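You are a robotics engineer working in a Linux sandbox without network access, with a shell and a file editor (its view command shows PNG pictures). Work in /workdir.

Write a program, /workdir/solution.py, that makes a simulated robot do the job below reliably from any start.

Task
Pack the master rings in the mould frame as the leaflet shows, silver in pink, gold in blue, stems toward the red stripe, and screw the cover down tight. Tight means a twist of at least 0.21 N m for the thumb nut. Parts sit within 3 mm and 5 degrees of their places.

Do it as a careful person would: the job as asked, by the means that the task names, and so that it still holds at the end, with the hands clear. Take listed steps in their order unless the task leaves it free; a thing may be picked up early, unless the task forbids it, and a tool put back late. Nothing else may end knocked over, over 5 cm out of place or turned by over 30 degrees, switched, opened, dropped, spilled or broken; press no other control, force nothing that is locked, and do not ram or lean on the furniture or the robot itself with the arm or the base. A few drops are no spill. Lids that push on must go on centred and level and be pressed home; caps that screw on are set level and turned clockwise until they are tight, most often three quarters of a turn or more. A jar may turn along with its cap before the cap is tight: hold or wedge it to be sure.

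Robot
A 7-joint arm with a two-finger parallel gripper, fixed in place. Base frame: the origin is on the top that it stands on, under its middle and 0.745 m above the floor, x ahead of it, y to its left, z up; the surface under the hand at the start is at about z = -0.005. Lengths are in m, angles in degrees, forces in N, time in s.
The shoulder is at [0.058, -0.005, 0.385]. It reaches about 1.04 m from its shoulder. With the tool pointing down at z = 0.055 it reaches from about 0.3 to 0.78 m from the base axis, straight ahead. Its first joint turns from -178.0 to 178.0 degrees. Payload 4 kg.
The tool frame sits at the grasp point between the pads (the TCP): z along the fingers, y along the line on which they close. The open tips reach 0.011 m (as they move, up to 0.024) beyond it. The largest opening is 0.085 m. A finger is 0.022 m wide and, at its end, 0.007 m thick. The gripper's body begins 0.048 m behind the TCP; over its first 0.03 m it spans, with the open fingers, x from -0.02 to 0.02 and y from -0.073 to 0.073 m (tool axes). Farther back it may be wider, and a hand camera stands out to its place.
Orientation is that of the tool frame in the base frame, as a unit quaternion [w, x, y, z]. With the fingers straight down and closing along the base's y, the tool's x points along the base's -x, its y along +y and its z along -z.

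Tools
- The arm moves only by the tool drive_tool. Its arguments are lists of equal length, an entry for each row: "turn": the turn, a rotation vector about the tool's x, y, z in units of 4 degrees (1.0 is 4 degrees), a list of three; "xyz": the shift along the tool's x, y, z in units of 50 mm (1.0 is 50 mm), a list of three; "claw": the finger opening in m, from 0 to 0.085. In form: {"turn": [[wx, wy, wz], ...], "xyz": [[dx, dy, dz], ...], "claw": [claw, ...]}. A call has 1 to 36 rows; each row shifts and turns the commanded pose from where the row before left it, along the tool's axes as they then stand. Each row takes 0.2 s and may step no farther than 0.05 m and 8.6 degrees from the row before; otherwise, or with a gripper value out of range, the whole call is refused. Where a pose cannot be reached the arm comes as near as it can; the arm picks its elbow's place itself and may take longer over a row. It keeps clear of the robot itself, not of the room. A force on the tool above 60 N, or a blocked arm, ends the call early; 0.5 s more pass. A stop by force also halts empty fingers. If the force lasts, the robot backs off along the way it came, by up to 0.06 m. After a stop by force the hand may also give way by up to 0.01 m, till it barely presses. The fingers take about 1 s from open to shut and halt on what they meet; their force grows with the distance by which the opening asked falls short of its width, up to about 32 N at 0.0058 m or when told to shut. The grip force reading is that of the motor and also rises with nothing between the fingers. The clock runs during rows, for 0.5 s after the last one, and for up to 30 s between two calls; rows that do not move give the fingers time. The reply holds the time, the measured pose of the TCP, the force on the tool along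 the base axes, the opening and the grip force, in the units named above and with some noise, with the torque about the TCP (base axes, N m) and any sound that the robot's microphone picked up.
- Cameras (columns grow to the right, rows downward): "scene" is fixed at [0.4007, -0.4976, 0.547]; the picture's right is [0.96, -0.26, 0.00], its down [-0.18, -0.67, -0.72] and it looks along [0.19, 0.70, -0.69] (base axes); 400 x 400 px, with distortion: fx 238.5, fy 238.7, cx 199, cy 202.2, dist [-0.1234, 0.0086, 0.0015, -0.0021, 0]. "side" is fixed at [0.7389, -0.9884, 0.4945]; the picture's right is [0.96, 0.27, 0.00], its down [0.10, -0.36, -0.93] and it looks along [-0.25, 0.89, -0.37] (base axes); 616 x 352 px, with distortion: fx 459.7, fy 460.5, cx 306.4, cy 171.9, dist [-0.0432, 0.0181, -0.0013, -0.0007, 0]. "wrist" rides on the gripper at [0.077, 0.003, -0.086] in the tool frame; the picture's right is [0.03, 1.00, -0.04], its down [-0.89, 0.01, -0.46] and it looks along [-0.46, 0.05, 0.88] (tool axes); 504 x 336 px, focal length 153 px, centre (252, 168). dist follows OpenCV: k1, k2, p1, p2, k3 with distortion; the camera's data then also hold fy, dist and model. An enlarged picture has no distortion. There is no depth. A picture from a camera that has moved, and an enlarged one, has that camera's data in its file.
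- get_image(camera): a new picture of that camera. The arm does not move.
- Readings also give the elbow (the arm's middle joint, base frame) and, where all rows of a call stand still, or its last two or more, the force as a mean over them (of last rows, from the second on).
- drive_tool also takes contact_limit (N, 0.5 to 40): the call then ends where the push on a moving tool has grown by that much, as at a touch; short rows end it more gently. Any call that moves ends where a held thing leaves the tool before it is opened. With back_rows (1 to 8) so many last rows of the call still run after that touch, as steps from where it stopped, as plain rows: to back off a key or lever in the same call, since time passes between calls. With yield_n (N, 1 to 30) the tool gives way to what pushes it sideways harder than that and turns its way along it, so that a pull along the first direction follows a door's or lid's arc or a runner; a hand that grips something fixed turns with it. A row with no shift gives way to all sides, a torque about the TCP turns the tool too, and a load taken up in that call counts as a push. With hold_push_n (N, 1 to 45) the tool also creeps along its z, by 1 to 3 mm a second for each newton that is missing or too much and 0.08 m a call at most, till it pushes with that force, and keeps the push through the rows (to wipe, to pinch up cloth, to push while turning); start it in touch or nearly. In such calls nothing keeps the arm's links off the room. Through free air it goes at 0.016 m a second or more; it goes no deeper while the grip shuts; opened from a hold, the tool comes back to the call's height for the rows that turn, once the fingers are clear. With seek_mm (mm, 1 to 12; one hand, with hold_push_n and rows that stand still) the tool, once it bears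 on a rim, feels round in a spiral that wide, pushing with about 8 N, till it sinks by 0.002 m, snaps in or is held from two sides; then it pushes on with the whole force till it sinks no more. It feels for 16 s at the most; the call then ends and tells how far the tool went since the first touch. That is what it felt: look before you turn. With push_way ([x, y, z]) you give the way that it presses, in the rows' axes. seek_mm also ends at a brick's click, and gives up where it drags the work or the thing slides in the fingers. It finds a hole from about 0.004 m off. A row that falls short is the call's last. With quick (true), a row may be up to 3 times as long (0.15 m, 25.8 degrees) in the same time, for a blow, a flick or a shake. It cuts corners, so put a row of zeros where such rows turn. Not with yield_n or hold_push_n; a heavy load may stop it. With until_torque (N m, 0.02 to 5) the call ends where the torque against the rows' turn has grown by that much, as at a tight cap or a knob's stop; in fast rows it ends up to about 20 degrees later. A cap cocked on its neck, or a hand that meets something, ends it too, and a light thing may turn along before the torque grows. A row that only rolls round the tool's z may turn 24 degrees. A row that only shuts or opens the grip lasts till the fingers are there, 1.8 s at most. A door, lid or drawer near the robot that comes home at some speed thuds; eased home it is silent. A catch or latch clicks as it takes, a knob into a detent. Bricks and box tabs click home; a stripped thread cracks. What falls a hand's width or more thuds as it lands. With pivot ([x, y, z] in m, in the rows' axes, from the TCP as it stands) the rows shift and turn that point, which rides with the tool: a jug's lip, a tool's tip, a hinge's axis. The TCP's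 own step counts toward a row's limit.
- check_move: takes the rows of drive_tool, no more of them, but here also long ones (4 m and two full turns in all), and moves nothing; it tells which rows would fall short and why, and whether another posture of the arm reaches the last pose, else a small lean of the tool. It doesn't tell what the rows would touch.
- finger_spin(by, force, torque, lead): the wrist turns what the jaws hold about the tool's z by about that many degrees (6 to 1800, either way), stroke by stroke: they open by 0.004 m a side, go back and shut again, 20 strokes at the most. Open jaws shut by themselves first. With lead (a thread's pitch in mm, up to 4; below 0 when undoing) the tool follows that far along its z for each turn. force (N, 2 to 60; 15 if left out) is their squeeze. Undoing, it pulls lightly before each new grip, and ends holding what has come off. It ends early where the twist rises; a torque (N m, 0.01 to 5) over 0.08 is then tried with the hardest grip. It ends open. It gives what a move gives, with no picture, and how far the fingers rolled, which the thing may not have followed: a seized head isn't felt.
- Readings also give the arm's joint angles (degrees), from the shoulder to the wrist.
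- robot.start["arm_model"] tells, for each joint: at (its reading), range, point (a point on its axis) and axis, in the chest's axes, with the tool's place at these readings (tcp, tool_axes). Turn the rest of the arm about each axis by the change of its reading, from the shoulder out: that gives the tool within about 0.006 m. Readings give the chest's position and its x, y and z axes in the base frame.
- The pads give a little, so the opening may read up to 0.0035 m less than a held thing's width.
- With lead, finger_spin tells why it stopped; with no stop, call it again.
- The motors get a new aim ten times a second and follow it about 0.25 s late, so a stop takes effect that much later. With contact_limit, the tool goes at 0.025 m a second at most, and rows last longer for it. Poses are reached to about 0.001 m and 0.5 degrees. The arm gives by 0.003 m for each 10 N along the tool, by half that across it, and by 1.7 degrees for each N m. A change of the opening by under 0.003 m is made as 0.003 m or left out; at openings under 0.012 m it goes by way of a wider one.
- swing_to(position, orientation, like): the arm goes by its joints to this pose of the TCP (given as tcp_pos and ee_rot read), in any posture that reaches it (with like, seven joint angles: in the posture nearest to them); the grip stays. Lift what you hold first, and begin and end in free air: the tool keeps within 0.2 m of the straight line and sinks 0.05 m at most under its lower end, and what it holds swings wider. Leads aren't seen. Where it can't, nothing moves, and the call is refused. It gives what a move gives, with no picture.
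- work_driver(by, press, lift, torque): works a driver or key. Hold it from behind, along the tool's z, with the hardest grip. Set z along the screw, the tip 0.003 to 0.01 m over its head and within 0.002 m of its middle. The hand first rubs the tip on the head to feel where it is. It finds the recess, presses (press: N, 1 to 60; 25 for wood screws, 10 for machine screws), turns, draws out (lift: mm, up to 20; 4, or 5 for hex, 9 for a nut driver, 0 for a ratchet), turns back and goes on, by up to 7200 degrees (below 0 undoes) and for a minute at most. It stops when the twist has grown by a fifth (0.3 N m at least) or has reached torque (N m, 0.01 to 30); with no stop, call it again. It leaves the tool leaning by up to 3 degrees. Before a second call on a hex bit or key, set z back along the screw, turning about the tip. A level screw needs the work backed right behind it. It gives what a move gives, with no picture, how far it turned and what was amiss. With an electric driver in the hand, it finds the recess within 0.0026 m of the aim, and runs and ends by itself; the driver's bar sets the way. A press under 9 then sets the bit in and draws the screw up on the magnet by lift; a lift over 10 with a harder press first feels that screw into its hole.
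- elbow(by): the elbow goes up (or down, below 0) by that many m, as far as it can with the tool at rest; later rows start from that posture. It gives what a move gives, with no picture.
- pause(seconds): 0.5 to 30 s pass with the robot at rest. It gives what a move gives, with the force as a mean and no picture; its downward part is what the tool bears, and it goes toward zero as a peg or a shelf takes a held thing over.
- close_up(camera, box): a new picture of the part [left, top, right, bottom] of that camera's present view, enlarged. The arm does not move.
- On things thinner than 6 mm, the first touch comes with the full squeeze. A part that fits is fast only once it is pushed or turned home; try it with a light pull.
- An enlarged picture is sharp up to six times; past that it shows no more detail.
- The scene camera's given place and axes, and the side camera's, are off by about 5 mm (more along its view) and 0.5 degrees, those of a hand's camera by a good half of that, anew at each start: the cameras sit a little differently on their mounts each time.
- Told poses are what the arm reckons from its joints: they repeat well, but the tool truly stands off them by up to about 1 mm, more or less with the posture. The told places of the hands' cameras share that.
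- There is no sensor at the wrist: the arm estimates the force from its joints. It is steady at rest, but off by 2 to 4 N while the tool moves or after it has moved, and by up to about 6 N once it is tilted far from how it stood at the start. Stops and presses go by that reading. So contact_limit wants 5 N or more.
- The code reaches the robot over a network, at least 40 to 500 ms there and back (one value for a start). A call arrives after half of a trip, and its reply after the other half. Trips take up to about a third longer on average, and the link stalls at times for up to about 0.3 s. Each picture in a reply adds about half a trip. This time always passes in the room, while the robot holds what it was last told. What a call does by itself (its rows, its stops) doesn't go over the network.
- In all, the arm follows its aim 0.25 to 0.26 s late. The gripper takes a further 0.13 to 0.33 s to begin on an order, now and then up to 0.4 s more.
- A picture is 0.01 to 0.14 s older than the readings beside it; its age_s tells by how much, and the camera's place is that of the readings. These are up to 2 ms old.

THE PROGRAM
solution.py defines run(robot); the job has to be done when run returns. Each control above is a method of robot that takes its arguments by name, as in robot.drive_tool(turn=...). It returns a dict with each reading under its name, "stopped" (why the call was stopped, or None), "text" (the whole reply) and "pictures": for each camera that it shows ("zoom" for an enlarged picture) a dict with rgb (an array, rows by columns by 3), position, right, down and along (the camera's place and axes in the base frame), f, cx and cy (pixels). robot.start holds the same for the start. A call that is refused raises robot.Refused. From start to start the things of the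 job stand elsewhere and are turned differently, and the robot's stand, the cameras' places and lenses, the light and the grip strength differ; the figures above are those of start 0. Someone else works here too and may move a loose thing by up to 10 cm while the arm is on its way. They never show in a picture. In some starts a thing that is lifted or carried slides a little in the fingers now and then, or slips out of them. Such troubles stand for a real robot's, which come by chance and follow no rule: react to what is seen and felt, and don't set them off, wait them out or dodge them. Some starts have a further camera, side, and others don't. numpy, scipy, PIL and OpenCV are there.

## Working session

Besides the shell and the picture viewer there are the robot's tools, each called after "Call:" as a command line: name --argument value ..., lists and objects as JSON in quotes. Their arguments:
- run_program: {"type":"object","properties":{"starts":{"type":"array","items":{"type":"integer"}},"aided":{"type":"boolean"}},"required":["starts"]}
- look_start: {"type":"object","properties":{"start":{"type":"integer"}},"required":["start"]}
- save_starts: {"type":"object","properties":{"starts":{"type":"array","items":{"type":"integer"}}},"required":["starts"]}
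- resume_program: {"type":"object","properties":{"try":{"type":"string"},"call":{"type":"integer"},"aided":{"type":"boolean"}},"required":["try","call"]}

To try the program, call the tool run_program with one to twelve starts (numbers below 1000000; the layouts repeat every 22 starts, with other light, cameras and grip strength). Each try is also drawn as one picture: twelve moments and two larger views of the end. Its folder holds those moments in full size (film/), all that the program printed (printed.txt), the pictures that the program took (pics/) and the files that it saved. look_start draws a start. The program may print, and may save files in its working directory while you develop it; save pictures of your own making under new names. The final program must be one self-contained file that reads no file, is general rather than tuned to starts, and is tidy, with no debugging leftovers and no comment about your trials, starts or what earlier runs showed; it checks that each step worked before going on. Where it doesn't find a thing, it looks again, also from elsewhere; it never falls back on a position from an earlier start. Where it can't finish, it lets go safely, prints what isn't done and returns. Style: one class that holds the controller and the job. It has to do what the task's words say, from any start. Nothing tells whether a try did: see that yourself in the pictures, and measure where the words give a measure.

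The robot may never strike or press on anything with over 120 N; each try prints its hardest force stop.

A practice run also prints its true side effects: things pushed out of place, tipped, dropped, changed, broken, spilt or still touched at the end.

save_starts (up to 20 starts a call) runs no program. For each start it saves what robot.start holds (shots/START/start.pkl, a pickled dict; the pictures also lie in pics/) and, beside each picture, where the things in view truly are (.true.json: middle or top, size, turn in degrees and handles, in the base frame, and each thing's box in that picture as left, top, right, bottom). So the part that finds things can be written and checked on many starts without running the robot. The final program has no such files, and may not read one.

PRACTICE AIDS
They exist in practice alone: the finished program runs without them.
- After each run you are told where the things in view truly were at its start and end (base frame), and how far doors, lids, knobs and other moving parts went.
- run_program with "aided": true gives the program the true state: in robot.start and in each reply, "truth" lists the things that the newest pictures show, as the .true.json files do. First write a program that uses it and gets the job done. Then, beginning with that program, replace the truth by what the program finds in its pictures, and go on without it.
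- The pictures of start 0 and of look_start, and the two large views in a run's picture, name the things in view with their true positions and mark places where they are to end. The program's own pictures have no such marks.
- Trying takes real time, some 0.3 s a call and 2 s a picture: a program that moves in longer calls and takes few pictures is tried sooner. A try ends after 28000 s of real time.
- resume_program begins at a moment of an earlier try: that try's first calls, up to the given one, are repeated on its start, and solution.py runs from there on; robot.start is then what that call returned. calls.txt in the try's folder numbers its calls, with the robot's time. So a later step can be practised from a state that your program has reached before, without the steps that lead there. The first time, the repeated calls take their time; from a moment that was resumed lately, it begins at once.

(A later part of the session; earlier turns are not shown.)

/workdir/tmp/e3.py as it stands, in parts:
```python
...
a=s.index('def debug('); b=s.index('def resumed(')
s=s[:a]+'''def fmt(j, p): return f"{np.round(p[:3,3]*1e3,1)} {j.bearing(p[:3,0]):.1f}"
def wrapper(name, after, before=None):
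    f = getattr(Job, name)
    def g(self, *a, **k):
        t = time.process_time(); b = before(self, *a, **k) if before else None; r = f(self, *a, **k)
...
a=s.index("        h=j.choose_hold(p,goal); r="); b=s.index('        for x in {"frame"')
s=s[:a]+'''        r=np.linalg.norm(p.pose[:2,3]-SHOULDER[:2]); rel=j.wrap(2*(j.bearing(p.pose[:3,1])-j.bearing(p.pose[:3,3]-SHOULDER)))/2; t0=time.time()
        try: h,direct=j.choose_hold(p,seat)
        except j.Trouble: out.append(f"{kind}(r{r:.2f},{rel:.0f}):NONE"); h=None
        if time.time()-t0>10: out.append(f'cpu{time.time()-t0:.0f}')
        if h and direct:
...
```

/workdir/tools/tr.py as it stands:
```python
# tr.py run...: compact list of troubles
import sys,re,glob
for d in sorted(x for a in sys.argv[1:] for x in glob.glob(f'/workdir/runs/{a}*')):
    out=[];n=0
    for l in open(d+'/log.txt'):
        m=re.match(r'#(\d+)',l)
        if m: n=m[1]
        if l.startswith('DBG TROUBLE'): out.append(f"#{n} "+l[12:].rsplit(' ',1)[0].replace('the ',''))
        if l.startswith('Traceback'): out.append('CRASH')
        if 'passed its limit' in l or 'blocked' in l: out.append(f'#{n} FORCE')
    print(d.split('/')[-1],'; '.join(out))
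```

Call:
run_program --starts '[45,53,46,47,48,52]' --aided true

```text
start 45: the program ran to its end; ended at 1967 s after 1015 calls; force stops 0; side effects: none; picture: runs/031_start45/film.png
truly, at the start (base frame, m): mould clamp base middle [0.338, -0.101, 0.02], turned -139.0 degrees; double mould frame middle [0.372, -0.375, 0.001], turned 63.0 degrees; cover plate middle [0.227, 0.071, 0.005], turned 135.0 degrees; guide pin middle [0.463, -0.169, 0.016], turned 96.0 degrees; rubber bed middle [0.28, 0.302, -0.002], turned 48.0 degrees; master ring middle [0.444, 0.034, 0.014], turned -70.0 degrees; rubber pad middle [0.333, 0.227, 0.007], turned -74.0 degrees; guide pin middle [0.487, -0.201, 0.016], turned -113.0 degrees; rubber bed middle [0.423, 0.124, -0.002], turned 141.0 degrees; master ring middle [0.463, -0.022, 0.014], turned -71.0 degrees; rubber pad middle [0.693, -0.317, 0.007], turned -76.0 degrees; thumb nut middle [0.588, -0.031, -0.001], turned 69.0 degrees; thumb nut middle [0.668, -0.114, -0.001], turned -35.0 degrees; leaflet middle [0.602, 0.178, 0.12], turned -46.0 degrees; ring rest middle [0.467, 0.012, 0.003], turned -71.0 degrees; pin block middle [0.502, -0.221, 0.0], turned -53.0 degrees
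truly, at the end (base frame, m): mould clamp base middle [0.338, -0.101, 0.02], turned -140.0 degrees; double mould frame middle [0.339, -0.101, 0.015], turned 40.0 degrees; cover plate middle [0.338, -0.101, 0.038], turned 40.0 degrees; guide pin middle [0.363, -0.13, 0.018], turned 74.0 degrees; rubber bed middle [0.364, -0.08, 0.012], turned -140.0 degrees; master ring middle [0.363, -0.079, 0.014], turned -139.0 degrees; rubber pad middle [0.364, -0.08, 0.021], turned -139.0 degrees; guide pin middle [0.314, -0.072, 0.018], turned 103.0 degrees; rubber bed middle [0.315, -0.122, 0.012], turned -140.0 degrees; master ring middle [0.313, -0.121, 0.014], turned -139.0 degrees; rubber pad middle [0.315, -0.122, 0.021], turned 40.0 degrees; thumb nut middle [0.279, -0.151, 0.037], turned -46.0 degrees; thumb nut middle [0.398, -0.05, 0.037], turned 79.0 degrees; ring rest middle [0.467, 0.012, 0.003], turned -71.0 degrees; pin block middle [0.502, -0.221, 0.0], turned -53.0 degrees; leaflet middle [0.602, 0.178, 0.12], turned -46.0 degrees
The mould is packed, and both nuts are tight.
real 2210 cpu 133 MB 519

start 53: the program ran to its end; ended at 2067 s after 1332 calls; force stops 0; side effects: none; picture: runs/031_start53/film.png
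truly, at the start (base frame, m): mould clamp base middle [0.325, 0.03, 0.022], turned -38.0 degrees; double mould frame middle [0.226, 0.25, 0.005], turned -12.0 degrees; cover plate middle [0.295, -0.161, 0.009], turned -46.0 degrees; guide pin middle [0.432, -0.072, 0.019], turned 51.0 degrees; rubber bed middle [0.324, 0.498, 0.002], turned -166.0 degrees; master ring middle [0.406, 0.096, 0.02], turned -52.0 degrees; rubber pad middle [0.014, 0.313, 0.01], turned -27.0 degrees; guide pin middle [0.448, -0.106, 0.019], turned 26.0 degrees; rubber bed middle [0.174, -0.069, 0.002], turned 48.0 degrees; master ring middle [0.37, 0.151, 0.02], turned -57.0 degrees; rubber pad middle [0.646, -0.112, 0.01], turned -39.0 degrees; thumb nut middle [0.579, -0.035, 0.003], turned -21.0 degrees; thumb nut middle [0.589, -0.209, 0.003], turned -45.0 degrees; pin block middle [0.458, -0.128, 0.004], turned -66.0 degrees; wooden block middle [0.646, -0.112, 0.002], turned -39.0 degrees; scrap tray middle [0.624, -0.363, 0.008], turned -31.0 degrees
truly, at the end (base frame, m): mould clamp base middle [0.325, 0.03, 0.022], turned -38.0 degrees; double mould frame middle [0.326, 0.03, 0.018], turned -38.0 degrees; cover plate middle [0.326, 0.03, 0.04], turned -38.0 degrees; guide pin middle [0.348, 0.058, 0.021], turned 57.0 degrees; rubber bed middle [0.302, 0.049, 0.015], turned -38.0 degrees; master ring middle [0.301, 0.048, 0.017], turned -38.0 degrees; rubber pad middle [0.303, 0.049, 0.024], turned -38.0 degrees; guide pin middle [0.304, 0.002, 0.021], turned 29.0 degrees; rubber bed middle [0.351, 0.012, 0.015], turned -38.0 degrees; master ring middle [0.35, 0.01, 0.017], turned -39.0 degrees; rubber pad middle [0.35, 0.012, 0.024], turned 142.0 degrees; thumb nut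 middle [0.384, -0.015, 0.039], turned -42.0 degrees; thumb nut middle [0.58, -0.286, 0.01], turned -95.0 degrees; leaflet middle [0.548, 0.24, 0.123], turned -46.0 degrees; ring rest middle [0.399, 0.132, 0.009], turned -57.0 degrees; mould carton middle [0.8, 0.041, 0.031], turned -96.0 degrees
Not done: the nut slipped out of the fingers; not in place: nut.
real 1978 cpu 166 MB 554

start 46: the program ran to its end; ended at 1757 s after 1104 calls; force stops 0; side effects: none; picture: runs/031_start46/film.png
truly, at the start (base frame, m): mould clamp base middle [0.433, -0.257, 0.023], turned 93.0 degrees; double mould frame middle [0.26, -0.105, 0.005], turned -36.0 degrees; cover plate middle [0.643, -0.426, 0.009], turned -60.0 degrees; guide pin middle [0.646, -0.184, 0.019], turned 63.0 degrees; rubber bed middle [0.447, 0.251, 0.001], turned -14.0 degrees; master ring middle [0.572, -0.06, 0.018], turned -61.0 degrees; rubber pad middle [0.381, 0.134, 0.012], turned -40.0 degrees; guide pin middle [0.672, -0.212, 0.019], turned 136.0 degrees; rubber bed middle [0.531, -0.144, 0.001], turned 19.0 degrees; master ring middle [0.543, -0.006, 0.018], turned -79.0 degrees; rubber pad middle [0.87, -0.272, 0.012], turned -55.0 degrees; thumb nut middle [0.543, -0.332, 0.003], turned -109.0 degrees; thumb nut middle [0.884, -0.215, 0.003], turned -78.0 degrees; wooden block middle [0.381, 0.134, 0.002], turned -40.0 degrees; leaflet middle [0.697, 0.068, 0.134], turned -39.0 degrees; ring rest middle [0.57, -0.027, 0.007], turned -61.0 degrees
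truly, at the end (base frame, m): mould clamp base middle [0.433, -0.257, 0.023], turned 93.0 degrees; double mould frame middle [0.433, -0.257, 0.018], turned 94.0 degrees; cover plate middle [0.433, -0.257, 0.041], turned -86.0 degrees; guide pin middle [0.396, -0.259, 0.021], turned 33.0 degrees; rubber bed middle [0.436, -0.288, 0.015], turned 94.0 degrees; master ring middle [0.438, -0.288, 0.017], turned 93.0 degrees; rubber pad middle [0.435, -0.289, 0.024], turned -86.0 degrees; guide pin middle [0.47, -0.254, 0.021], turned 122.0 degrees; rubber bed middle [0.432, -0.226, 0.015], turned 94.0 degrees; master ring middle [0.434, -0.225, 0.017], turned 94.0 degrees; rubber pad middle [0.432, -0.226, 0.024], turned 94.0 degrees; thumb nut middle [0.437, -0.332, 0.04], turned -54.0 degrees; thumb nut middle [0.428, -0.181, 0.04], turned 6.0 degrees; pin block middle [0.689, -0.23, 0.003], turned -47.0 degrees; ring rest middle [0.57, -0.027, 0.007], turned -61.0 degrees
The mould is packed, and both nuts are tight.
real 2066 cpu 132 MB 519

start 47: the program ran to its end; ended at 1520 s after 1013 calls; force stops 0; side effects: none; picture: runs/031_start47/film.png
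truly, at the start (base frame, m): mould clamp base middle [0.351, 0.073, 0.025], turned -127.0 degrees; double mould frame middle [0.483, 0.301, 0.007], turned -130.0 degrees; cover plate middle [0.122, -0.146, 0.011], turned 28.0 degrees; guide pin middle [0.385, -0.161, 0.021], turned 63.0 degrees; rubber bed middle [0.718, 0.256, 0.003], turned 107.0 degrees; master ring middle [0.482, -0.023, 0.019], turned -151.0 degrees; rubber pad middle [0.745, 0.14, 0.013], turned -105.0 degrees; guide pin middle [0.357, -0.187, 0.021], turned -40.0 degrees; rubber bed middle [0.285, 0.244, 0.003], turned 159.0 degrees; master ring middle [0.534, 0.003, 0.019], turned -154.0 degrees; rubber pad middle [0.217, -0.255, 0.013], turned -135.0 degrees; thumb nut middle [0.431, -0.117, 0.005], turned 47.0 degrees; thumb nut middle [0.242, -0.324, 0.005], turned -16.0 degrees
truly, at the end (base frame, m): mould clamp base middle [0.351, 0.073, 0.025], turned -128.0 degrees; double mould frame middle [0.352, 0.073, 0.02], turned 53.0 degrees; cover plate middle [0.352, 0.072, 0.042], turned 53.0 degrees; guide pin middle [0.381, 0.051, 0.023], turned -37.0 degrees; rubber bed middle [0.371, 0.097, 0.017], turned -127.0 degrees; master ring middle [0.37, 0.099, 0.019], turned -128.0 degrees; rubber pad middle [0.371, 0.098, 0.026], turned -127.0 degrees; guide pin middle [0.323, 0.095, 0.023], turned 53.0 degrees; rubber bed middle [0.334, 0.048, 0.017], turned -127.0 degrees; master ring middle [0.332, 0.05, 0.019], turned -127.0 degrees; rubber pad middle [0.333, 0.048, 0.026], turned -128.0 degrees; thumb nut middle [0.306, 0.013, 0.041], turned -85.0 degrees; thumb nut middle [0.397, 0.132, 0.041], turned 148.0 degrees; ring rest middle [0.514, -0.022, 0.009], turned -154.0 degrees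; leaflet middle [0.614, -0.148, 0.125], turned -139.0 degrees; wooden block middle [0.745, 0.141, 0.004], turned -105.0 degrees
The mould is packed, and both nuts are tight.
real 1820 cpu 123 MB 519

start 48: the program ran to its end; ended at 1886 s after 1136 calls; force stops 0; side effects: none; picture: runs/031_start48/film.png
truly, at the start (base frame, m): mould clamp base middle [0.55, -0.106, 0.024], turned -49.0 degrees; double mould frame middle [0.294, -0.008, 0.006], turned 6.0 degrees; cover plate middle [0.729, -0.334, 0.01], turned 67.0 degrees; guide pin middle [0.751, -0.142, 0.02], turned -136.0 degrees; rubber bed middle [0.314, 0.258, 0.003], turned 112.0 degrees; master ring middle [0.571, 0.03, 0.019], turned -45.0 degrees; rubber pad middle [0.354, 0.165, 0.012], turned -75.0 degrees; guide pin middle [0.784, -0.16, 0.02], turned -65.0 degrees; rubber bed middle [0.401, -0.163, 0.003], turned -170.0 degrees; master ring middle [0.533, 0.063, 0.019], turned -23.0 degrees; rubber pad middle [0.945, -0.243, 0.012], turned -66.0 degrees; thumb nut middle [0.749, -0.096, 0.004], turned -47.0 degrees; thumb nut middle [0.567, -0.296, 0.004], turned -93.0 degrees; talc jar middle [0.402, 0.401, 0.048], turned -58.0 degrees; leaflet middle [0.735, 0.137, 0.14], turned -42.0 degrees; wooden block middle [0.354, 0.165, 0.003], turned -75.0 degrees
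truly, at the end (base frame, m): mould clamp base middle [0.551, -0.106, 0.024], turned -49.0 degrees; double mould frame middle [0.552, -0.106, 0.019], turned -49.0 degrees; cover plate middle [0.552, -0.106, 0.041], turned 132.0 degrees; guide pin middle [0.578, -0.083, 0.022], turned -169.0 degrees; rubber bed middle [0.532, -0.083, 0.016], turned -49.0 degrees; master ring middle [0.53, -0.084, 0.018], turned -49.0 degrees; rubber pad middle [0.531, -0.084, 0.025], turned -48.0 degrees; guide pin middle [0.524, -0.13, 0.022], turned -79.0 degrees; rubber bed middle [0.571, -0.129, 0.016], turned -49.0 degrees; master ring middle [0.57, -0.131, 0.018], turned -48.0 degrees; rubber pad middle [0.572, -0.129, 0.025], turned -49.0 degrees; thumb nut middle [0.502, -0.051, 0.04], turned 82.0 degrees; thumb nut middle [0.599, -0.161, 0.04], turned -83.0 degrees; ring rest middle [0.559, 0.056, 0.009], turned -38.0 degrees; wooden block middle [0.354, 0.165, 0.003], turned -75.0 degrees; pin block middle [0.804, -0.172, 0.005], turned -29.0 degrees
The mould is packed, and both nuts are tight.
real 2232 cpu 133 MB 520

start 52: the program ran to its end; ended at 1963 s after 1206 calls; force stops 0; side effects: none; picture: runs/031_start52/film.png
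truly, at the start (base frame, m): mould clamp base middle [0.481, 0.182, 0.021], turned -17.0 degrees; double mould frame middle [0.219, 0.084, 0.004], turned 47.0 degrees; cover plate middle [0.748, 0.125, 0.007], turned 73.0 degrees; guide pin middle [0.339, 0.318, 0.017], turned -120.0 degrees; rubber bed middle [0.068, 0.272, 0.0], turned -131.0 degrees; master ring middle [0.606, 0.255, 0.019], turned 6.0 degrees; rubber pad middle [0.216, 0.25, 0.009], turned -11.0 degrees; guide pin middle [0.376, 0.319, 0.017], turned -94.0 degrees; rubber bed middle [0.01, 0.363, 0.0], turned -104.0 degrees; master ring middle [0.671, 0.262, 0.019], turned 9.0 degrees; rubber pad middle [0.858, 0.353, 0.009], turned 24.0 degrees; thumb nut middle [0.742, 0.279, 0.002], turned -68.0 degrees; thumb nut middle [0.5, 0.062, 0.002], turned -154.0 degrees; ring rest middle [0.637, 0.273, 0.007], turned 6.0 degrees; pin block middle [0.4, 0.319, 0.002], turned 1.0 degrees; leaflet middle [0.376, 0.481, 0.128], turned 8.0 degrees
truly, at the end (base frame, m): mould clamp base middle [0.481, 0.181, 0.021], turned -17.0 degrees; double mould frame middle [0.48, 0.181, 0.017], turned 163.0 degrees; cover plate middle [0.481, 0.182, 0.038], turned -17.0 degrees; guide pin middle [0.491, 0.215, 0.019], turned -17.0 degrees; rubber bed middle [0.451, 0.189, 0.013], turned -17.0 degrees; master ring middle [0.45, 0.188, 0.016], turned -16.0 degrees; rubber pad middle [0.451, 0.189, 0.022], turned -17.0 degrees; guide pin middle [0.47, 0.147, 0.019], turned -17.0 degrees; rubber bed middle [0.509, 0.172, 0.013], turned -17.0 degrees; master ring middle [0.509, 0.17, 0.016], turned -18.0 degrees; rubber pad middle [0.509, 0.172, 0.022], turned -17.0 degrees; thumb nut middle [0.411, 0.203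, 0.037], turned -94.0 degrees; thumb nut middle [0.551, 0.16, 0.037], turned 167.0 degrees; pin block middle [0.4, 0.319, 0.002], turned 1.0 degrees; ring rest middle [0.637, 0.272, 0.007], turned 6.0 degrees; wooden block middle [0.216, 0.25, 0.0], turned -11.0 degrees
The mould is packed, and both nuts are tight.
real 2171 cpu 147 MB 520
```

```bash
cd /workdir && python3 tools/tr.py 031 2>&1 | cut -c1-220 | head -60; cat tools/lg.sh; cat dev/dbg.py | head -120
```

```text
031_start45 #418 bed slipped out of fingers
031_start46 #421 bed slipped out of fingers
031_start47 
031_start48 #357 frame slipped out of fingers; #461 bed slipped out of fingers
031_start52 #374 frame slipped out of fingers; #526 bed slipped out of fingers; #865 cover slipped out of fingers
031_start53 #933 nut slipped out of fingers
#!/bin/bash
# lg.sh run from to 'pattern'
sed -n "/^#$2 /,/^#$3 /p" /workdir/runs/$1/log.txt | grep -E "${4:-.}" | sed -E 's/ cpu [0-9.]+$//; s/(run\/)*assemble\///; s/install\///; s/ +/ /g; s/q \[[^]]*\] //; s/\[ /[/g; s/ \]/]/g; s/^DBG //; s/ M \[[^]]*\]//; s/ \{[^}]*\}//; s/stopped in row/STOP/; s/: the force on.*//; s/ t[0-9.]+ / /' | cut -c1-${W:-140} | head -${N:-50}

import pickle, time, traceback
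np.set_printoptions(suppress=True, precision=2, linewidth=200)
LOG = open('log.txt', 'w')
def log(*a):
    print(*a, file=LOG, flush=True)
class Spy:
    def __init__(s, robot):
        s.r = robot; s.start = robot.start; s.Refused = robot.Refused; s.shots = []; s.states = {}; s.n = 0; s.job = None; s.truth = robot.start.get('truth')
    def __getattr__(s, name):
        def call(**kw):
            s.states[s.n] = s.state(); s.n += 1
            who = '/'.join(f.name for f in traceback.extract_stack()[:-1] if f.name in vars(Job) and f.name not in ('run', 'follow', 'move'))
            try: r = getattr(s.r, name)(**kw)
            except s.Refused as e:
                s.n -= 1; log(f'#{s.n} {name} REFUSED {who}', e, kw.get('like') and np.round(kw['like'])); raise
            if r.get('truth'): s.truth = r['truth']
            if 'tcp_pos' in r:
                opts = {k: v for k, v in kw.items() if k not in ('turn', 'xyz', 'claw', 'position', 'orientation', 'like')}
                log(f"#{s.n} t{r['time']} {who}", len(kw.get('xyz', ())), opts or '', np.array(r['tcp_pos']) * 1e3, 'q', np.round(r['joint angles']).astype(int), 'F', r['ft_force'], 'M', r['moment'], 'gap', round(r['finger_gap'] * 1e3, 1), r['finger_force'], (r['stopped'] or '')[:70], *[l for l in r['text'].splitlines() if 'sound' in l or 'heard' in l])
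            elif r.get('pictures'):
                pic = next(iter(r['pictures'].values()))
                log(f'#{s.n} shot {len(s.shots)} {who}')
                j = s.job
                s.shots.append(dict(tag='wide' if name == 'get_image' else 'zoom', who=who, T=j.tool.copy(), q=j.joints, gap=j.gap, pic=pic, truth=r.get('truth') or [],
                    state=s.state(), n=s.n))
            return r
        return call
    def state(s):
        return pickle.dumps({k: v for k, v in vars(s.job).items() if k not in ('robot', 'reply', 'lens', 'heights', 'field', 'spectra', 'skins', 'arm', 'outskirts')})
    def dump(s):
        pickle.dump(dict(start=s.start, heights=s.job.heights, states=s.states), open('states.pkl', 'wb'))
        if s.shots:
            s.shots[0]['start'] = s.start; s.shots[0]['heights'] = s.job.heights
            pickle.dump(s.shots, open('shots.pkl', 'wb'))
def fmt(j, p): return f"{np.round(p[:3,3]*1e3,1)} {j.bearing(p[:3,0]):.1f}"
def wrapper(name, after, before=None):
    f = getattr(Job, name)
    def g(self, *a, **k):
        t = time.process_time(); b = before(self, *a, **k) if before else None; r = f(self, *a, **k)
        try: log('DBG', name, after(self, r if before is None else (r, b), *a, **k), f'cpu {time.process_time() - t:.1f}')
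        except Exception as e: log('DBG', name, 'ERR', repr(e))
        return r
    setattr(Job, name, g)
NAME = {'base':'mould clamp base','frame':'double mould frame','cover':'cover plate','bed':'rubber bed','pad':'rubber pad','ring':'master ring','pin':'guide pin','lying pin':'guide pin','nut':'thumb nut','block':'pin block'}
def versus(j, kind, pose, frame=None):
    h = SIZE[kind][2]
    c = j.apply(pose, np.multiply({'base': (0, 0, (STUD_HEIGHT - h) / 2), 'cover': (0, 0, (KNOB_HEIGHT - h) / 2), 'ring': (0, (11 - STEM) / 2, -3)}.get(kind, (0, 0, -h / 2)), j.unit))
    ts = [t for t in j.robot.truth or [] if t['name'] == NAME[kind]]
    if not ts: return ''
    t = min(ts, key=lambda t: norm(t['centre'] - c)); R = (pose if frame is None else frame)[:3, :3]
    dy = 0 if kind in ROUND else j.wrap((t['yaw'] - j.bearing(pose[:3, 0])) * (1 if kind in KEYED else 2)) / (1 if kind in KEYED else 2)
    return f"TRUE {np.round((t['centre'] - c) @ R * 1e3, 1)} yaw {dy:.1f} tilt {t['tilt']}/{np.degrees(np.arccos(min(1, pose[2,2]))):.0f}"
wrapper('sight', lambda j, r, part, radius: f"{part.kind} {part.colour} r{radius:.3f} " + (f"{fmt(j, r[1])} {j.support(r[0], part.kind, r[1], part)}" if r else 'NONE ' + versus(j, part.kind, part.pose)))
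wrapper('measure', lambda j, r, part, s: f"{part.kind} {fmt(j, part.pose)} {r} {versus(j, part.kind, part.pose)}")
wrapper('calibrate', lambda j, r, b, s: f"{r} unit {j.unit*1e3:.4f} table {j.table*1e3:.2f} corr {j.correction[:3,3]*1e3} {j.rotation_vector(j.correction)} {fmt(j, b.pose)}")
wrapper('probe', lambda j, r, *a, **k: f"{r*1e3:.2f}")
wrapper('choose_hold', lambda j, r, part, seat: f"{part.kind} yaw {j.bearing(r[0].pose[:3,0]):.0f} tilt {np.degrees(np.arcsin(r[0].pose[2,0])):.0f} direct {r[1]}")
wrapper('close_in', lambda j, r, part, hover: f"{part.kind} {fmt(j, part.pose)} {versus(j, part.kind, part.pose)}")
wrapper('check_grip', lambda j, r: f"{j.held.kind} d {np.round((j.grip - r[1])[:3,3]*1e3,1)} {np.round(j.rotation_vector(j.grip @ inv(r[1])),1)} {versus(j, j.held.kind, j.tool @ j.grip, j.tool)}", lambda j: j.grip.copy())
wrapper('place', lambda j, r, seat: f"{r[1].kind} done", lambda j, seat: j.held)
wrapper('confirm', lambda j, r, part, seat: f"{part.kind} {np.round((part.seat - seat)[:3,3]*1e3,1)} {versus(j, part.kind, j.base.pose @ seat)}")
wrapper('stroke', lambda j, r, nut, holds, sense=1, test=False: f"{len(holds)} test {test} {r} left {j.thread_left(nut)*1e3:.2f}")
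wrapper('find_again', lambda j, r, part: f"{part.kind} {r} {fmt(j, part.pose)}")
def _trouble(self, *a):
    Exception.__init__(self, *a); log('DBG TROUBLE', *a, '/'.join(f.name for f in traceback.extract_stack()[:-1] if f.name in vars(Job)))
Job.Trouble.__init__ = _trouble
def resumed(robot, blob):
    import zlib, base64
    d = pickle.loads(zlib.decompress(base64.b64decode(blob)))
    spy = Spy(robot); spy.start = d['start']; spy.n = d['n']; j = spy.job = Job(spy)
    vars(j).update(pickle.loads(d['state'])); j.heights = d['heights']; j.map_room(0.03)
    if 'tcp_pos' in robot.start: j.note(robot.start)
    else: j.rest()
    return spy, j
def guarded(spy, j, body):
    t0 = time.time()
    try: body(j)
    except Exception as e:
        log(traceback.format_exc()); print('FAILED', repr(e))
    finally:
        spy.dump(); print('real', round(time.time() - t0), 'cpu', round(time.process_time()), 'MB', __import__('resource').getrusage(0).ru_maxrss // 1024)
def truth(j, *kinds):
    j.look(); b = inv(j.base.pose)
    for t in j.robot.truth:
        if t['name'] in [NAME[k] for k in kinds]:
            print('  ', t['name'][-5:], np.round(j.apply(b, t['centre']) * 1e3, 1), round(j.wrap(t['yaw'] - j.bearing(j.base.pose[:3, 0]))), t['tilt'], end='')
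    print(' | z', round(j.tool[2, 3] * 1e3, 1), 'gap', j.gap, j.reply['ft_force'])
```

View /workdir/runs/031_start53/film.png

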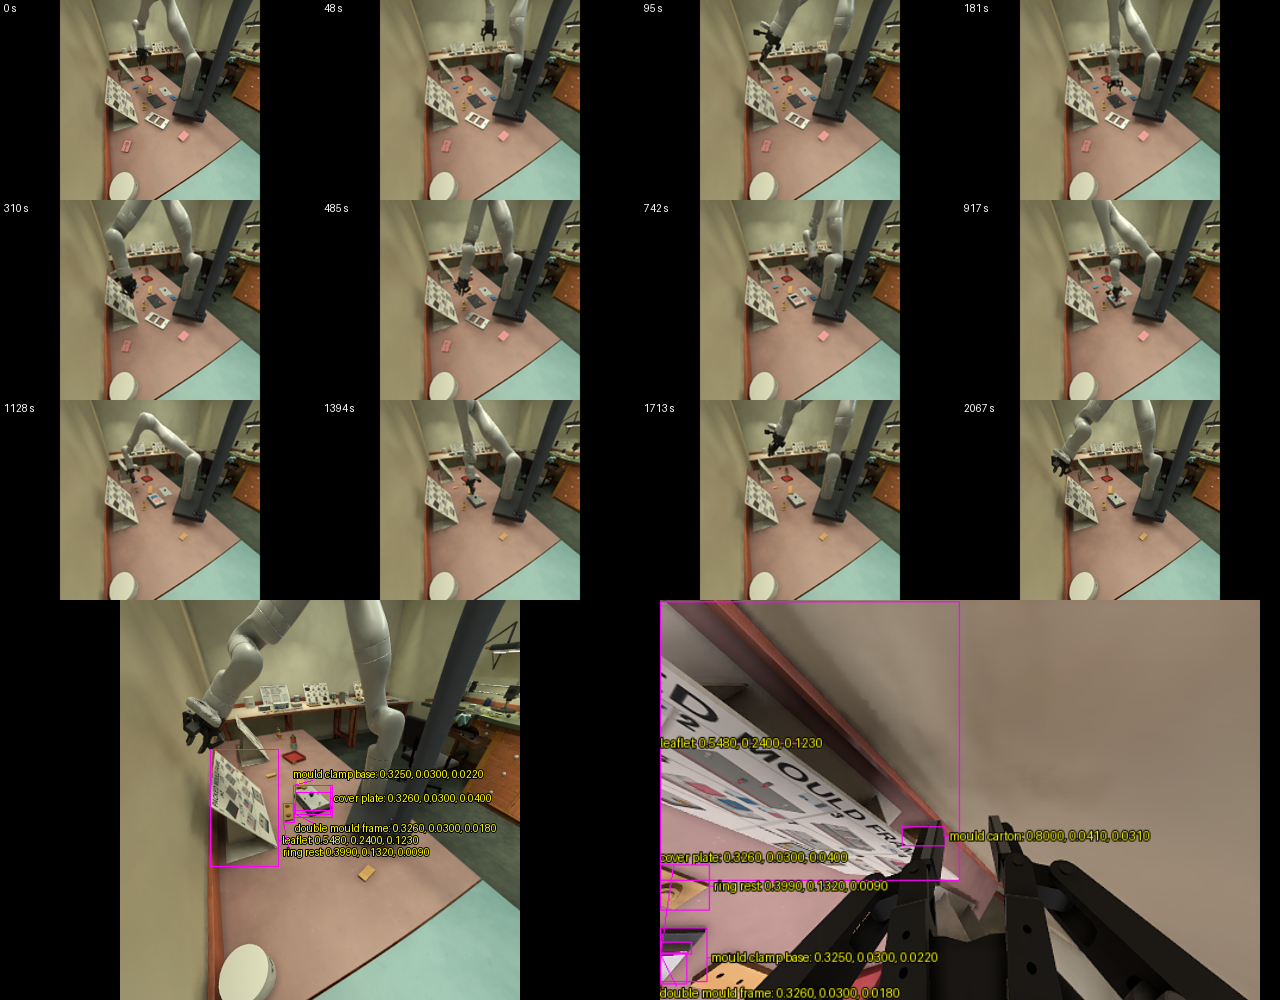

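```bash
cd /workdir && N=70 W=190 tools/lg.sh 031_start53 922 960; cat tools/show.py | head -40
```

```text
#922 fetch/pick/close_in/face/try_travel 2 [512.5 -204.3 131.2] F [-0.3, 0.0, 1.9] gap 40.0 0.0 
#923 shot 178 fetch/pick/close_in/sight/look
sight nut None r0.015 [588.7 -209.7 11.9] 0.0 [0.85 1.]
#924 fetch/pick/close_in/try_travel 4 [591.5 -209.8 59.3] F [-0.9, 0.1, 1.5] gap 40.0 0.1 
#925 shot 179 fetch/pick/close_in/sight/look
sight nut None r0.015 [589.6 -209.7 11.5] 0.0 [0.98 1.]
measure nut [588.6 -209.7 10.4] 0.0 True TRUE [0.4 0.7 -0.3] yaw 0.0 tilt 0/0
close_in nut [588.7 -209.7 10.4] 0.0 TRUE [0.3 0.7 -0.3] yaw 0.0 tilt 0/0
#926 fetch/pick/settle 4 [591.2 -210.1 38.1] F [0.8, -0.2, 0.5] gap 40.0 0.0 
#927 fetch/pick/settle 4 [591.8 -209.9 38.6] F [-0.2, 0.4, 0.7] gap 40.0 0.1 
#928 fetch/pick/settle 4 [591.6 -209.9 38.4] F [-0.3, 0.0, 1.9] gap 40.0 0.0 
#929 fetch/pick/feel 4 [590.6 -209.7 25.4] F [-0.2, 0.2, 1.5] gap 40.0 0.0 
#930 fetch/pick/set_claw 2 [590.7 -209.6 25.5] F [-0.1, 0.2, 1.7] gap 28.5 33.2 
#931 fetch/pick/lift 5 [590.6 -208.7 61.5] F [0.5, -0.4, 0.1] gap 28.5 33.6 
#932 shot 180 place/check_grip/look
check_grip nut d [0.2 -0. -0.] [0.2 -0.2 -0.] TRUE [0.3 -0.8 0.3] yaw 0.0 tilt 0/0
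#933 place/close_in/face/try_travel 3 [590.6 -209. 100.3] F [-0.3, -0.9, 0.8] gap 0.0 10.7 STOP 3: the held thing left the tool; the commanded pose is 
TROUBLE the nut slipped out of the fingers place/close_in/face/try_travel/follow/note
#934 withdraw/set_claw 2 [590.6 -209.1 100.2] F [-0.3, -0.9, 0.8] gap 32.9 0.1 
#935 withdraw/lift 3 [590.9 -209. 116.8] F [0.3, -0.2, 0.1] gap 32.9 0.1 
#936 find_again/inspect/face/try_travel 2 [590.7 -209.2 136.1] F [0.1, -0.2, -0.1] gap 32.9 0.1 
#937 find_again/inspect/face/try_travel/swing 0 [503.2 -37.7 161.9] F [1.4, -0.2, 0.1] gap 32.9 0.1 
#938 find_again/inspect/face/try_travel/swing 0 [327.5 56.9 178.4] F [1.0, 0.0, 0.9] gap 32.9 0.0 
#939 find_again/inspect/face/try_travel/swing/rest 0 [327.5 56.9 178.3] F [1.1, 0.0, 1.0] gap 32.9 0.1 
#940 find_again/inspect/face/try_travel 2 [327.6 56.8 178.3] F [1.0, -0.1, 0.8] gap 32.9 0.1 
#941 shot 181 find_again/inspect/sight/look
sight base None r0.020 [324.8 30.1 9.1] -37.9 [0.87 0.82 nan 1.]
#942 find_again/inspect/face/try_travel 4 [428.3 73.4 154.8] F [0.2, -0.6, 0.9] gap 32.9 0.1 
#943 shot 182 find_again/inspect/sight/look
sight base None r0.020 [325.2 29.6 9.1] -37.8 [0.94 0.95 nan 1.]
measure base [325. 29.9 9.1] -37.9 True TRUE [-0.1 0.1 -0.8] yaw -0.1 tilt 0/0
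find_again base True [325. 29.9 9.1] -37.9
#944 find_again/inspect/face/try_travel 2 [427.9 73.6 155.3] F [0.0, -0.8, 0.7] gap 32.9 0.0 
#945 find_again/inspect/face/try_travel/swing 0 [555.2 -118.2 128.5] F [0.0, 0.6, 1.4] gap 32.9 0.3 
#946 find_again/inspect/face/try_travel/swing/rest 0 [555.3 -118. 128.9] F [0.1, 0.6, 1.5] gap 32.9 0.1 
#947 find_again/inspect/face/try_travel 2 [555.2 -118. 128.8] F [0.1, 0.6, 1.4] gap 32.9 0.0 
#948 shot 183 find_again/inspect/sight/look
sight nut None r0.050 NONE TRUE [-8.9 -76.9 6.5] yaw 0.0 tilt 68/0
#949 find_again/inspect/face/try_travel 4 [595.7 -212.3 112.8] F [0.0, 0.0, 1.4] gap 32.9 0.0 
#950 shot 184 find_again/inspect/sight/look
sight nut None r0.050 NONE TRUE [-8.9 -76.9 6.5] yaw 0.0 tilt 68/0
#951 find_again/inspect/face/try_travel 4 [554.7 -116.9 142.] F [0.5, -0.9, 0.5] gap 32.9 0.0 
#952 shot 185 find_again/inspect/sight/look
sight nut None r0.050 NONE TRUE [-8.9 -76.9 -7.2] yaw 0.0 tilt 68/0
#953 find_again/inspect/face/try_travel 3 [632. -87.2 125.1] F [-0.9, 0.1, 1.4] gap 32.9 0.1 
#954 shot 186 find_again/inspect/sight/look
sight nut None r0.050 NONE TRUE [-8.9 -76.9 -7.2] yaw 0.0 tilt 68/0
#955 find_again/inspect/face/try_travel 3 [554.9 -118.2 159.1] F [0.6, 0.0, 1.0] gap 32.9 0.1 
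#956 shot 187 find_again/inspect/sight/look
sight nut None r0.050 NONE TRUE [-8.9 -76.9 -22.8] yaw 0.0 tilt 68/0
#957 find_again/inspect/face/try_travel 4 [595.5 -211.2 141.] F [-0.2, 0.7, 0.8] gap 32.9 0.1 
#958 shot 188 find_again/inspect/sight/look
sight nut None r0.050 NONE TRUE [-8.9 -76.9 -22.8] yaw 0.0 tilt 68/0
#959 find_again/inspect/face/try_travel 4 [554.4 -117.6 204.6] F [-0.4, -0.3, -0.5] gap 32.9 0.1 
#960 shot 189 find_again/inspect/sight/look
# show.py cols scale run:shot[:kind] ...   overlays the job's belief for held part / given kind
import sys; sys.path.insert(0,'/workdir/tools')
from off import *
C={}; ims=[]; lab=[]
for a in sys.argv[3:]:
    a=a.split(':')
    if a[0]: run=a[0]
    if run not in C: C={run:pickle.load(open(glob.glob(f'/workdir/runs/{run}')[0]+'/shots.pkl','rb'))}
    S=C[run]; j,v=restore(S,int(a[1])); sc=float(sys.argv[2]); im=cv2.resize(v.rgb.astype(np.uint8),None,fx=sc,fy=sc,interpolation=cv2.INTER_CUBIC if sc>1 else cv2.INTER_AREA)
    for kind in a[2:]:
        if kind=='held': overlay(j,v,j.held.kind,j.tool_in(v)@j.grip,im,j.held,sc)
        for p in j.every(kind):
            if p is not j.held: overlay(j,v,kind,p.pose,im,p,sc)
    ims.append(im); lab.append(run[-2:]+':'+a[1])
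grid(ims,int(sys.argv[1]),'/workdir/tmp/a.png',1,lab)
```

```bash
cd /workdir && cat src/10_shapes.py src/30_motion.py
```

```text
    # -------------------------------------------------------------- shapes

    @staticmethod
    def line(start, end, count):
        """Edge samples, each a point and its tangent."""
        start, along = np.asarray(start, float), np.subtract(end, start)
        steps = (np.arange(count)[:, None] + 0.5) / count
        return np.hstack([start + steps * along,
                          np.tile(along / norm(along), (count, 1))])

    @staticmethod
    def circle(x, y, z, diameter, count, middle=0.0, span=360.0):
        angle = np.radians(middle + span * ((np.arange(count) + 0.5) / count - 0.5))
        cos, sin, zero = np.cos(angle), np.sin(angle), np.zeros(count)
        return np.column_stack([x + diameter / 2 * cos, y + diameter / 2 * sin, z + zero,
                                -sin, cos, zero])

    @classmethod
    def rectangle(cls, x, y, width, length, pitch):
        corners = [np.array([x + i * width / 2, y + j * length / 2, 0.0])
                   for i, j in ((1, -1), (1, 1), (-1, 1), (-1, -1), (1, -1))]
        return np.vstack([cls.line(a, b, max(2, int(norm(b - a) / pitch)))
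                          for a, b in zip(corners, corners[1:])])

    @classmethod
    def rod(cls, start, end, diameter, count, eye):
        """The two sides of a rod as seen from the eye."""
        side = np.cross(np.subtract(end, start), eye - start)
        side *= diameter / 2 / (norm(side) + 1e-9)
        return np.vstack([cls.line(start + s * side, end + s * side, count) for s in (1, -1)])

    def edges(self, kind, eye):
        """Groups of edge samples that a part shows to an eye, in mm in its own frame.

        Unless it is held, a ring is too thin and shiny for edges, and shows its middle lines.
        """
        width, length, height = SIZE[kind.split()[-1]]
        circle, rectangle = self.circle, self.rectangle
        facing = self.bearing(eye)
        if kind == "base":
            return [rectangle(0, 0, width, length, 6), rectangle(0, -54.3, 175.5, 8.2, 5),
                    np.vstack([circle(0, s * PIN_Y, 0, 8.1, 14) for s in (1, -1)]),
                    np.vstack([circle(s * STUD_X, 0, STUD_HEIGHT, 6.1, 12) for s in (1, -1)])]
        if kind in ("frame", "cover"):
            holes = [circle(s * STUD_X, 0, 0, 9.2, 12) for s in (1, -1)]
            holes += [circle(0, s * PIN_Y, 0, 8.1, 12) for s in (1, -1)]
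            groups = [rectangle(0, 0, width, length, 6), np.vstack(holes)]
            windows = [rectangle(s * WINDOW_X, 0, *WINDOW, 5) for s in (1, -1)]
            return groups + windows if kind == "frame" else groups
        if kind == "bed":
            groove = [self.line((x, -31.2, 0), (x, -1, 0), 12) for x in (2.15, -2.15)]
            return [rectangle(0, 0, width, length, 3), np.vstack(groove),
                    circle(0, RECESS_Y, 0, RECESS, 36, 90, 330)]
        if kind == "ring":
            return [circle(0, 0, -0.6, 19.7, 40, 90, 330),
                    self.line((0, -13, -2.4), (0, 1 - STEM, -2.4), 24)]
        if kind == "held ring":
            return [np.vstack([circle(0, 0, near, diameter, 14, facing, 145),
                               circle(0, 0, -height - near, diameter, 14, facing + 180, 145)])
                    for diameter, near in ((21.8, -5.3), (17.8, -0.7))
                    ] + [self.rod((0, -15, -3), (0, 1 - STEM, -3), STEM_WIDTH, 14, eye)]
        if kind == "held pin":
            return [circle(0, 0, 0, 5.7, 20), circle(0, 0, 0.9 - height, width, 12, facing, 150)]
        if kind == "lying pin":
            ends = np.array([(0, s * height / 2, -width / 2) for s in (1, -1)])
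            return [*np.split(self.rod(*ends * (1, 0.9, 1), width, 16, eye), 2),
                    np.vstack([self.line(end - 2.6 * X, end + 2.6 * X, 5) for end in ends])]
        if kind == "nut":
            return [circle(0, 0, 0, width, 48), circle(0, 0, 0, 8.0, 24)]
        if kind == "pin":
            return [circle(0, 0, 0, 5.7, 20),
                    self.rod((0, 0, -2), (0, 0, 2 - height), width, 16, eye)]
        return [rectangle(0, 0, width, length, 3 if kind == "pad" else 5)]

    def extent(self, kind):
        """How far a part reaches from its origin, seen from above."""
        width, length, _ = SIZE[kind]
        return self.unit * {"ring": STEM, "pin": width / 2,
                            "nut": width / 2}.get(kind, np.hypot(width, length) / 2)

    def boxes(self, kind, pose):
        """The boxes that fill a part."""
        x, y, height = np.divide(SIZE[kind], (2, 2, 1))
        spans = [((-x, -y, -height), (x, y, 0))]
        if kind == "base":
            spans += [((s * STUD_X - 4, -4, 0), (s * STUD_X + 4, 4, STUD_HEIGHT))
                      for s in (1, -1)]
        elif kind == "cover":
            spans.append(((-KNOB / 2, -KNOB / 2, 0), (KNOB / 2, KNOB / 2, KNOB_HEIGHT)))
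        elif kind == "ring":
            spans.append(((-1.3, -STEM, -4.3), (1.3, -y, -1.7)))
        elif kind == "frame":
            inner, outer = WINDOW_X - WINDOW[0] / 2, WINDOW_X + WINDOW[0] / 2
            spans = [((-inner, -y, -height), (inner, y, 0))]
            for s in (1, -1):
                spans += [((s * outer, -y, -height), (s * x, y, 0)),
                          ((-x, s * WINDOW[1] / 2, -height), (x, s * y, 0))]
        return [self.box(pose, *np.multiply(span, self.unit)) for span in spans]

    @staticmethod
    def tip(gap):
        """How far the finger tips reach beyond the TCP at an opening."""
        return min(0.024, np.sqrt(0.05715 ** 2 - (gap / 2 - 0.0055) ** 2) - 0.03256)

    @classmethod
    def hand_spans(cls, gap):
        """The hand as boxes in the tool frame; the first eight are the fingers' ends."""
        y, tip = gap / 2, cls.tip(gap)
        finger = [((-0.011, y, tip - 0.038), (0.011, y + 0.0075, tip)),
                  ((-0.007, y + 0.007, tip - 0.007), (0.007, y + 0.0098, tip - 0.003)),
                  ((-0.007, y + 0.007, tip - 0.04), (0.007, y + 0.014, tip - 0.0065)),
                  ((-0.007, y + 0.014, tip - 0.04), (0.007, y + 0.021, tip - 0.018)),
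                  ((-0.02, y * 0.6, tip - 0.065), (0.02, y + 0.03, tip - 0.039))]
        spans = [np.multiply(span, (1, s, 1)) for span in finger for s in (1, -1)]
        reach = 0.062 + y / 4
        return spans + [((-0.02, -reach, -0.095), (0.02, reach, tip - 0.06)),
                        ((-0.04, -0.04, -0.15), (0.04, 0.04, -0.07)),
                        ((-0.068, -0.025, -0.13), (-0.04, 0.025, -0.08)),
                        ((-0.045, -0.045, -0.34), (0.045, 0.045, -0.15)),
                        ((0.04, -0.048, -0.175), (0.085, 0.048, -0.13)),
                        ((0.04, -0.028, -0.13), (0.1, 0.028, -0.075))]

    def scenery(self, without=()):
        """The boxes of the stand and of every known thing that is not in the hand."""
        boxes = [self.box(np.eye(4), *span) for span in STAND] + self.rests
        for part in self.parts:
            if part is not self.held and not any(part is other for other in without):
                boxes += self.boxes(part.kind, part.pose)
        return boxes

    # -------------------------------------------------------------- motion

    def note(self, reply):
        """Takes in the readings of a reply, and returns why the call stopped, if it did."""
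        self.tool = self.shift(*reply["tcp_pos"])
        self.tool[:3, :3] = Rotation.from_quat(np.roll(reply["ee_rot"], -1)).as_matrix()
        self.joints = np.array(reply["joint angles"])
        self.gap = reply["finger_gap"]
        self.reply = reply
        if self.held and (self.gap < max(self.width / 2, self.width - 9 * MM) or not self.squeezing()):
            part, self.held, self.claw = self.held, None, self.width + 5 * MM
            part.pose, part.fallen = self.tool @ self.grip, True
            raise self.Trouble(f"the {part.kind} slipped out of the fingers")
        return reply["stopped"]

    def squeezing(self):
        return self.reply["finger_force"] > 1

    def chain(self, joints):
        """The tool's pose, and the joints' points and axes, at these joint angles."""
        pose, points, axes = np.eye(4), [], []
        for point, axis, angle in zip(self.arm.points, self.arm.axes, joints - self.arm.at):
            points.append(self.apply(pose, point))
            axes.append(pose[:3, :3] @ axis)
            hinge = self.turn(axis, angle)
            hinge[:3, 3] = point - hinge[:3, :3] @ point
            pose = pose @ hinge
        return pose @ self.arm.tool, np.array(points), np.array(axes)

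    @staticmethod
    def wrist(tool):
        """The way from the shoulder to the wrist."""
        return tool[:3, 3] - WRIST * tool[:3, 2] - SHOULDER

    def posture(self, tool):
        """Joint angles that reach a pose with the elbow up and off the mast, or None."""
        wrist = self.wrist(tool)
        span = norm(wrist)
        if not NEAREST < span < FARTHEST:
            return None
        bend = np.arccos((span ** 2 - UPPER_ARM ** 2 - FOREARM ** 2) / (2 * UPPER_ARM * FOREARM))
        lean = np.arccos(wrist[2] / span) - np.arcsin(FOREARM * np.sin(bend) / span)
        heading, lean, bend = self.bearing(wrist), np.degrees(lean), np.degrees(bend)
        hand = self.turn(Y, -lean - bend) @ self.turn(Z, -heading) @ tool
        flex, side = np.degrees(np.arccos(np.clip(hand[2, 2], -1, 1))), self.bearing(hand[:, 2])
        if abs(side) > 90:
            flex, side = -flex, self.wrap(side + 180)
        side *= min(1, abs(flex) / 30) ** 2
        roll = self.bearing((-hand[0, 0] - hand[1, 1], hand[0, 1] - hand[1, 0]))
        joints = np.array([heading, lean, 0, bend, -side, flex, self.wrap(side - roll)])
        ease = np.array([1, 1, 0.4, 1, 1, 1, 1])
        for iteration in range(30):
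            pose, points, axes = self.chain(joints)
            way, limit = min(ELBOW_FENCE, key=lambda fence: fence[1] - points[3] @ fence[0])
            error = np.r_[tool[:3, 3] - pose[:3, 3],
                          WRIST * cv2.Rodrigues(tool[:3, :3] @ pose[:3, :3].T)[0].ravel(),
                          max(0, limit - iteration * MM - points[3] @ way)]
            if norm(error[:6]) < 0.3 * MM and error[6] < 5 * MM:
                return joints
            elbow = np.cross(axes, points[3] - points) @ way * (np.arange(7) < 3) * (error[6] > 0)
            slopes = np.column_stack([np.cross(axes, pose[:3, 3] - points), WRIST * axes, elbow]).T * ease
            step = ease * np.degrees(
                slopes.T @ np.linalg.solve(slopes @ slopes.T + 1e-5 * np.eye(7), error))
            joints = np.clip(joints + step / max(1, np.abs(step).max() / 20), *self.arm.limits)
        return None

    def blend(self, start, end, share):
        rotation = self.rotation_vector(inv(start) @ end)
        return self.shift(*(end - start)[:3, 3] * share) @ start @ self.turn(rotation, share)

    def between(self, start, end, step=0.03, degrees=6.0):
        """The poses after start on the straight way to end."""
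        distance, angle = self.difference(start, end)
        count = int(max(distance / step, angle / degrees)) + 1
        return [self.blend(start, end, (index + 1) / count) for index in range(count)]

    def follow(self, poses, **options):
        """Drives through the poses, a row each. Returns why it stopped early, if it did."""
        limits = np.multiply((0.045, 8.4), 3 if options.get("quick") else 1)
        poses = [pose for step in zip([self.tool] + poses, poses) for pose in self.between(*step, *limits)]
        for first in range(0, len(poses), 36):
            batch = poses[first:first + 36]
            steps = [inv(a) @ b for a, b in zip([self.tool] + batch, batch)]
            stopped = self.note(self.robot.drive_tool(
                turn=[(self.rotation_vector(step) / 4).tolist() for step in steps],
                xyz=[(step[:3, 3] / 0.05).tolist() for step in steps],
                claw=[self.claw] * len(steps), **options))
            if stopped:
                return stopped
        return None

    def move(self, pose, step=0.03, **options):
        return self.follow(self.between(self.tool, pose, step), **options)

    def lift(self, height):
        self.move(self.above(self.tool, height), 8 * MM)

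    def feel(self, pose, step=1.5 * MM, force=7):
        """Moves slowly, and tells whether something was touched on the way."""
        return bool(self.move(pose, step, contact_limit=force))

    def settle(self, pose, tolerance=0.2 * MM):
        """Reaches a pose exactly.

        The joints stick in small moves, so each correction repeats the same run-up.
        """
        tips, aim = self.shift(0, 0, self.tip(self.gap)), pose
        aside = self.shift(*self.turn(Z, self.bearing(self.wrist(pose)) + 45)[:3, 0] * 4 * MM)
        for attempt in range(10):
            over = self.above(aim, 5 * MM)
            detour = aside @ over @ self.turn(Z, 1.5)
            self.follow(self.between(self.tool, detour) + [detour, over, aim])
            miss = inv(self.tool @ tips) @ pose @ tips
            error = max(norm(miss[:3, 3] * (1, 1, 0.4)),
                        norm(self.rotation_vector(miss) * (0.3, 0.3, 1)) * MM)
            if error < tolerance * (1 + attempt / 10):
                return
            aim = self.blend(self.tool, pose, 0.6)

    def set_claw(self, opening):
        self.claw = float(np.clip(opening, 0, OPEN))
        self.follow([self.tool] * 2)

    def swing(self, joints):
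        """Goes to a posture by the joints, in short stretches."""
        start = self.joints
        count = int(np.abs((joints - start) * (1, 1, 1, 1, 0.6, 1, 0.25)).max() / 40) + 1
        for via in np.linspace(start, joints, count + 1)[1:]:
            pose = self.chain(via)[0]
            orientation = np.roll(Rotation.from_matrix(pose[:3, :3]).as_quat(), 1)
            try:
                stopped = self.note(self.robot.swing_to(
                    position=pose[:3, 3].tolist(), orientation=orientation.tolist(),
                    like=via.tolist()))
            except self.robot.Refused:
                stopped = self.move(pose)
            if stopped:
                return stopped
        return self.rest()

    def rest(self):
        """Lets the arm come to a standstill."""
        return self.note(self.robot.pause(seconds=0.5))
```

```bash
cd /workdir && python3 tools/show.py 3 0.8 031_start53:178 :183 :184 :186 :189 :190 && python3 -c "
from PIL import Image; print(Image.open('tmp/a.png').size)"
```

```text
(1209, 538)
```

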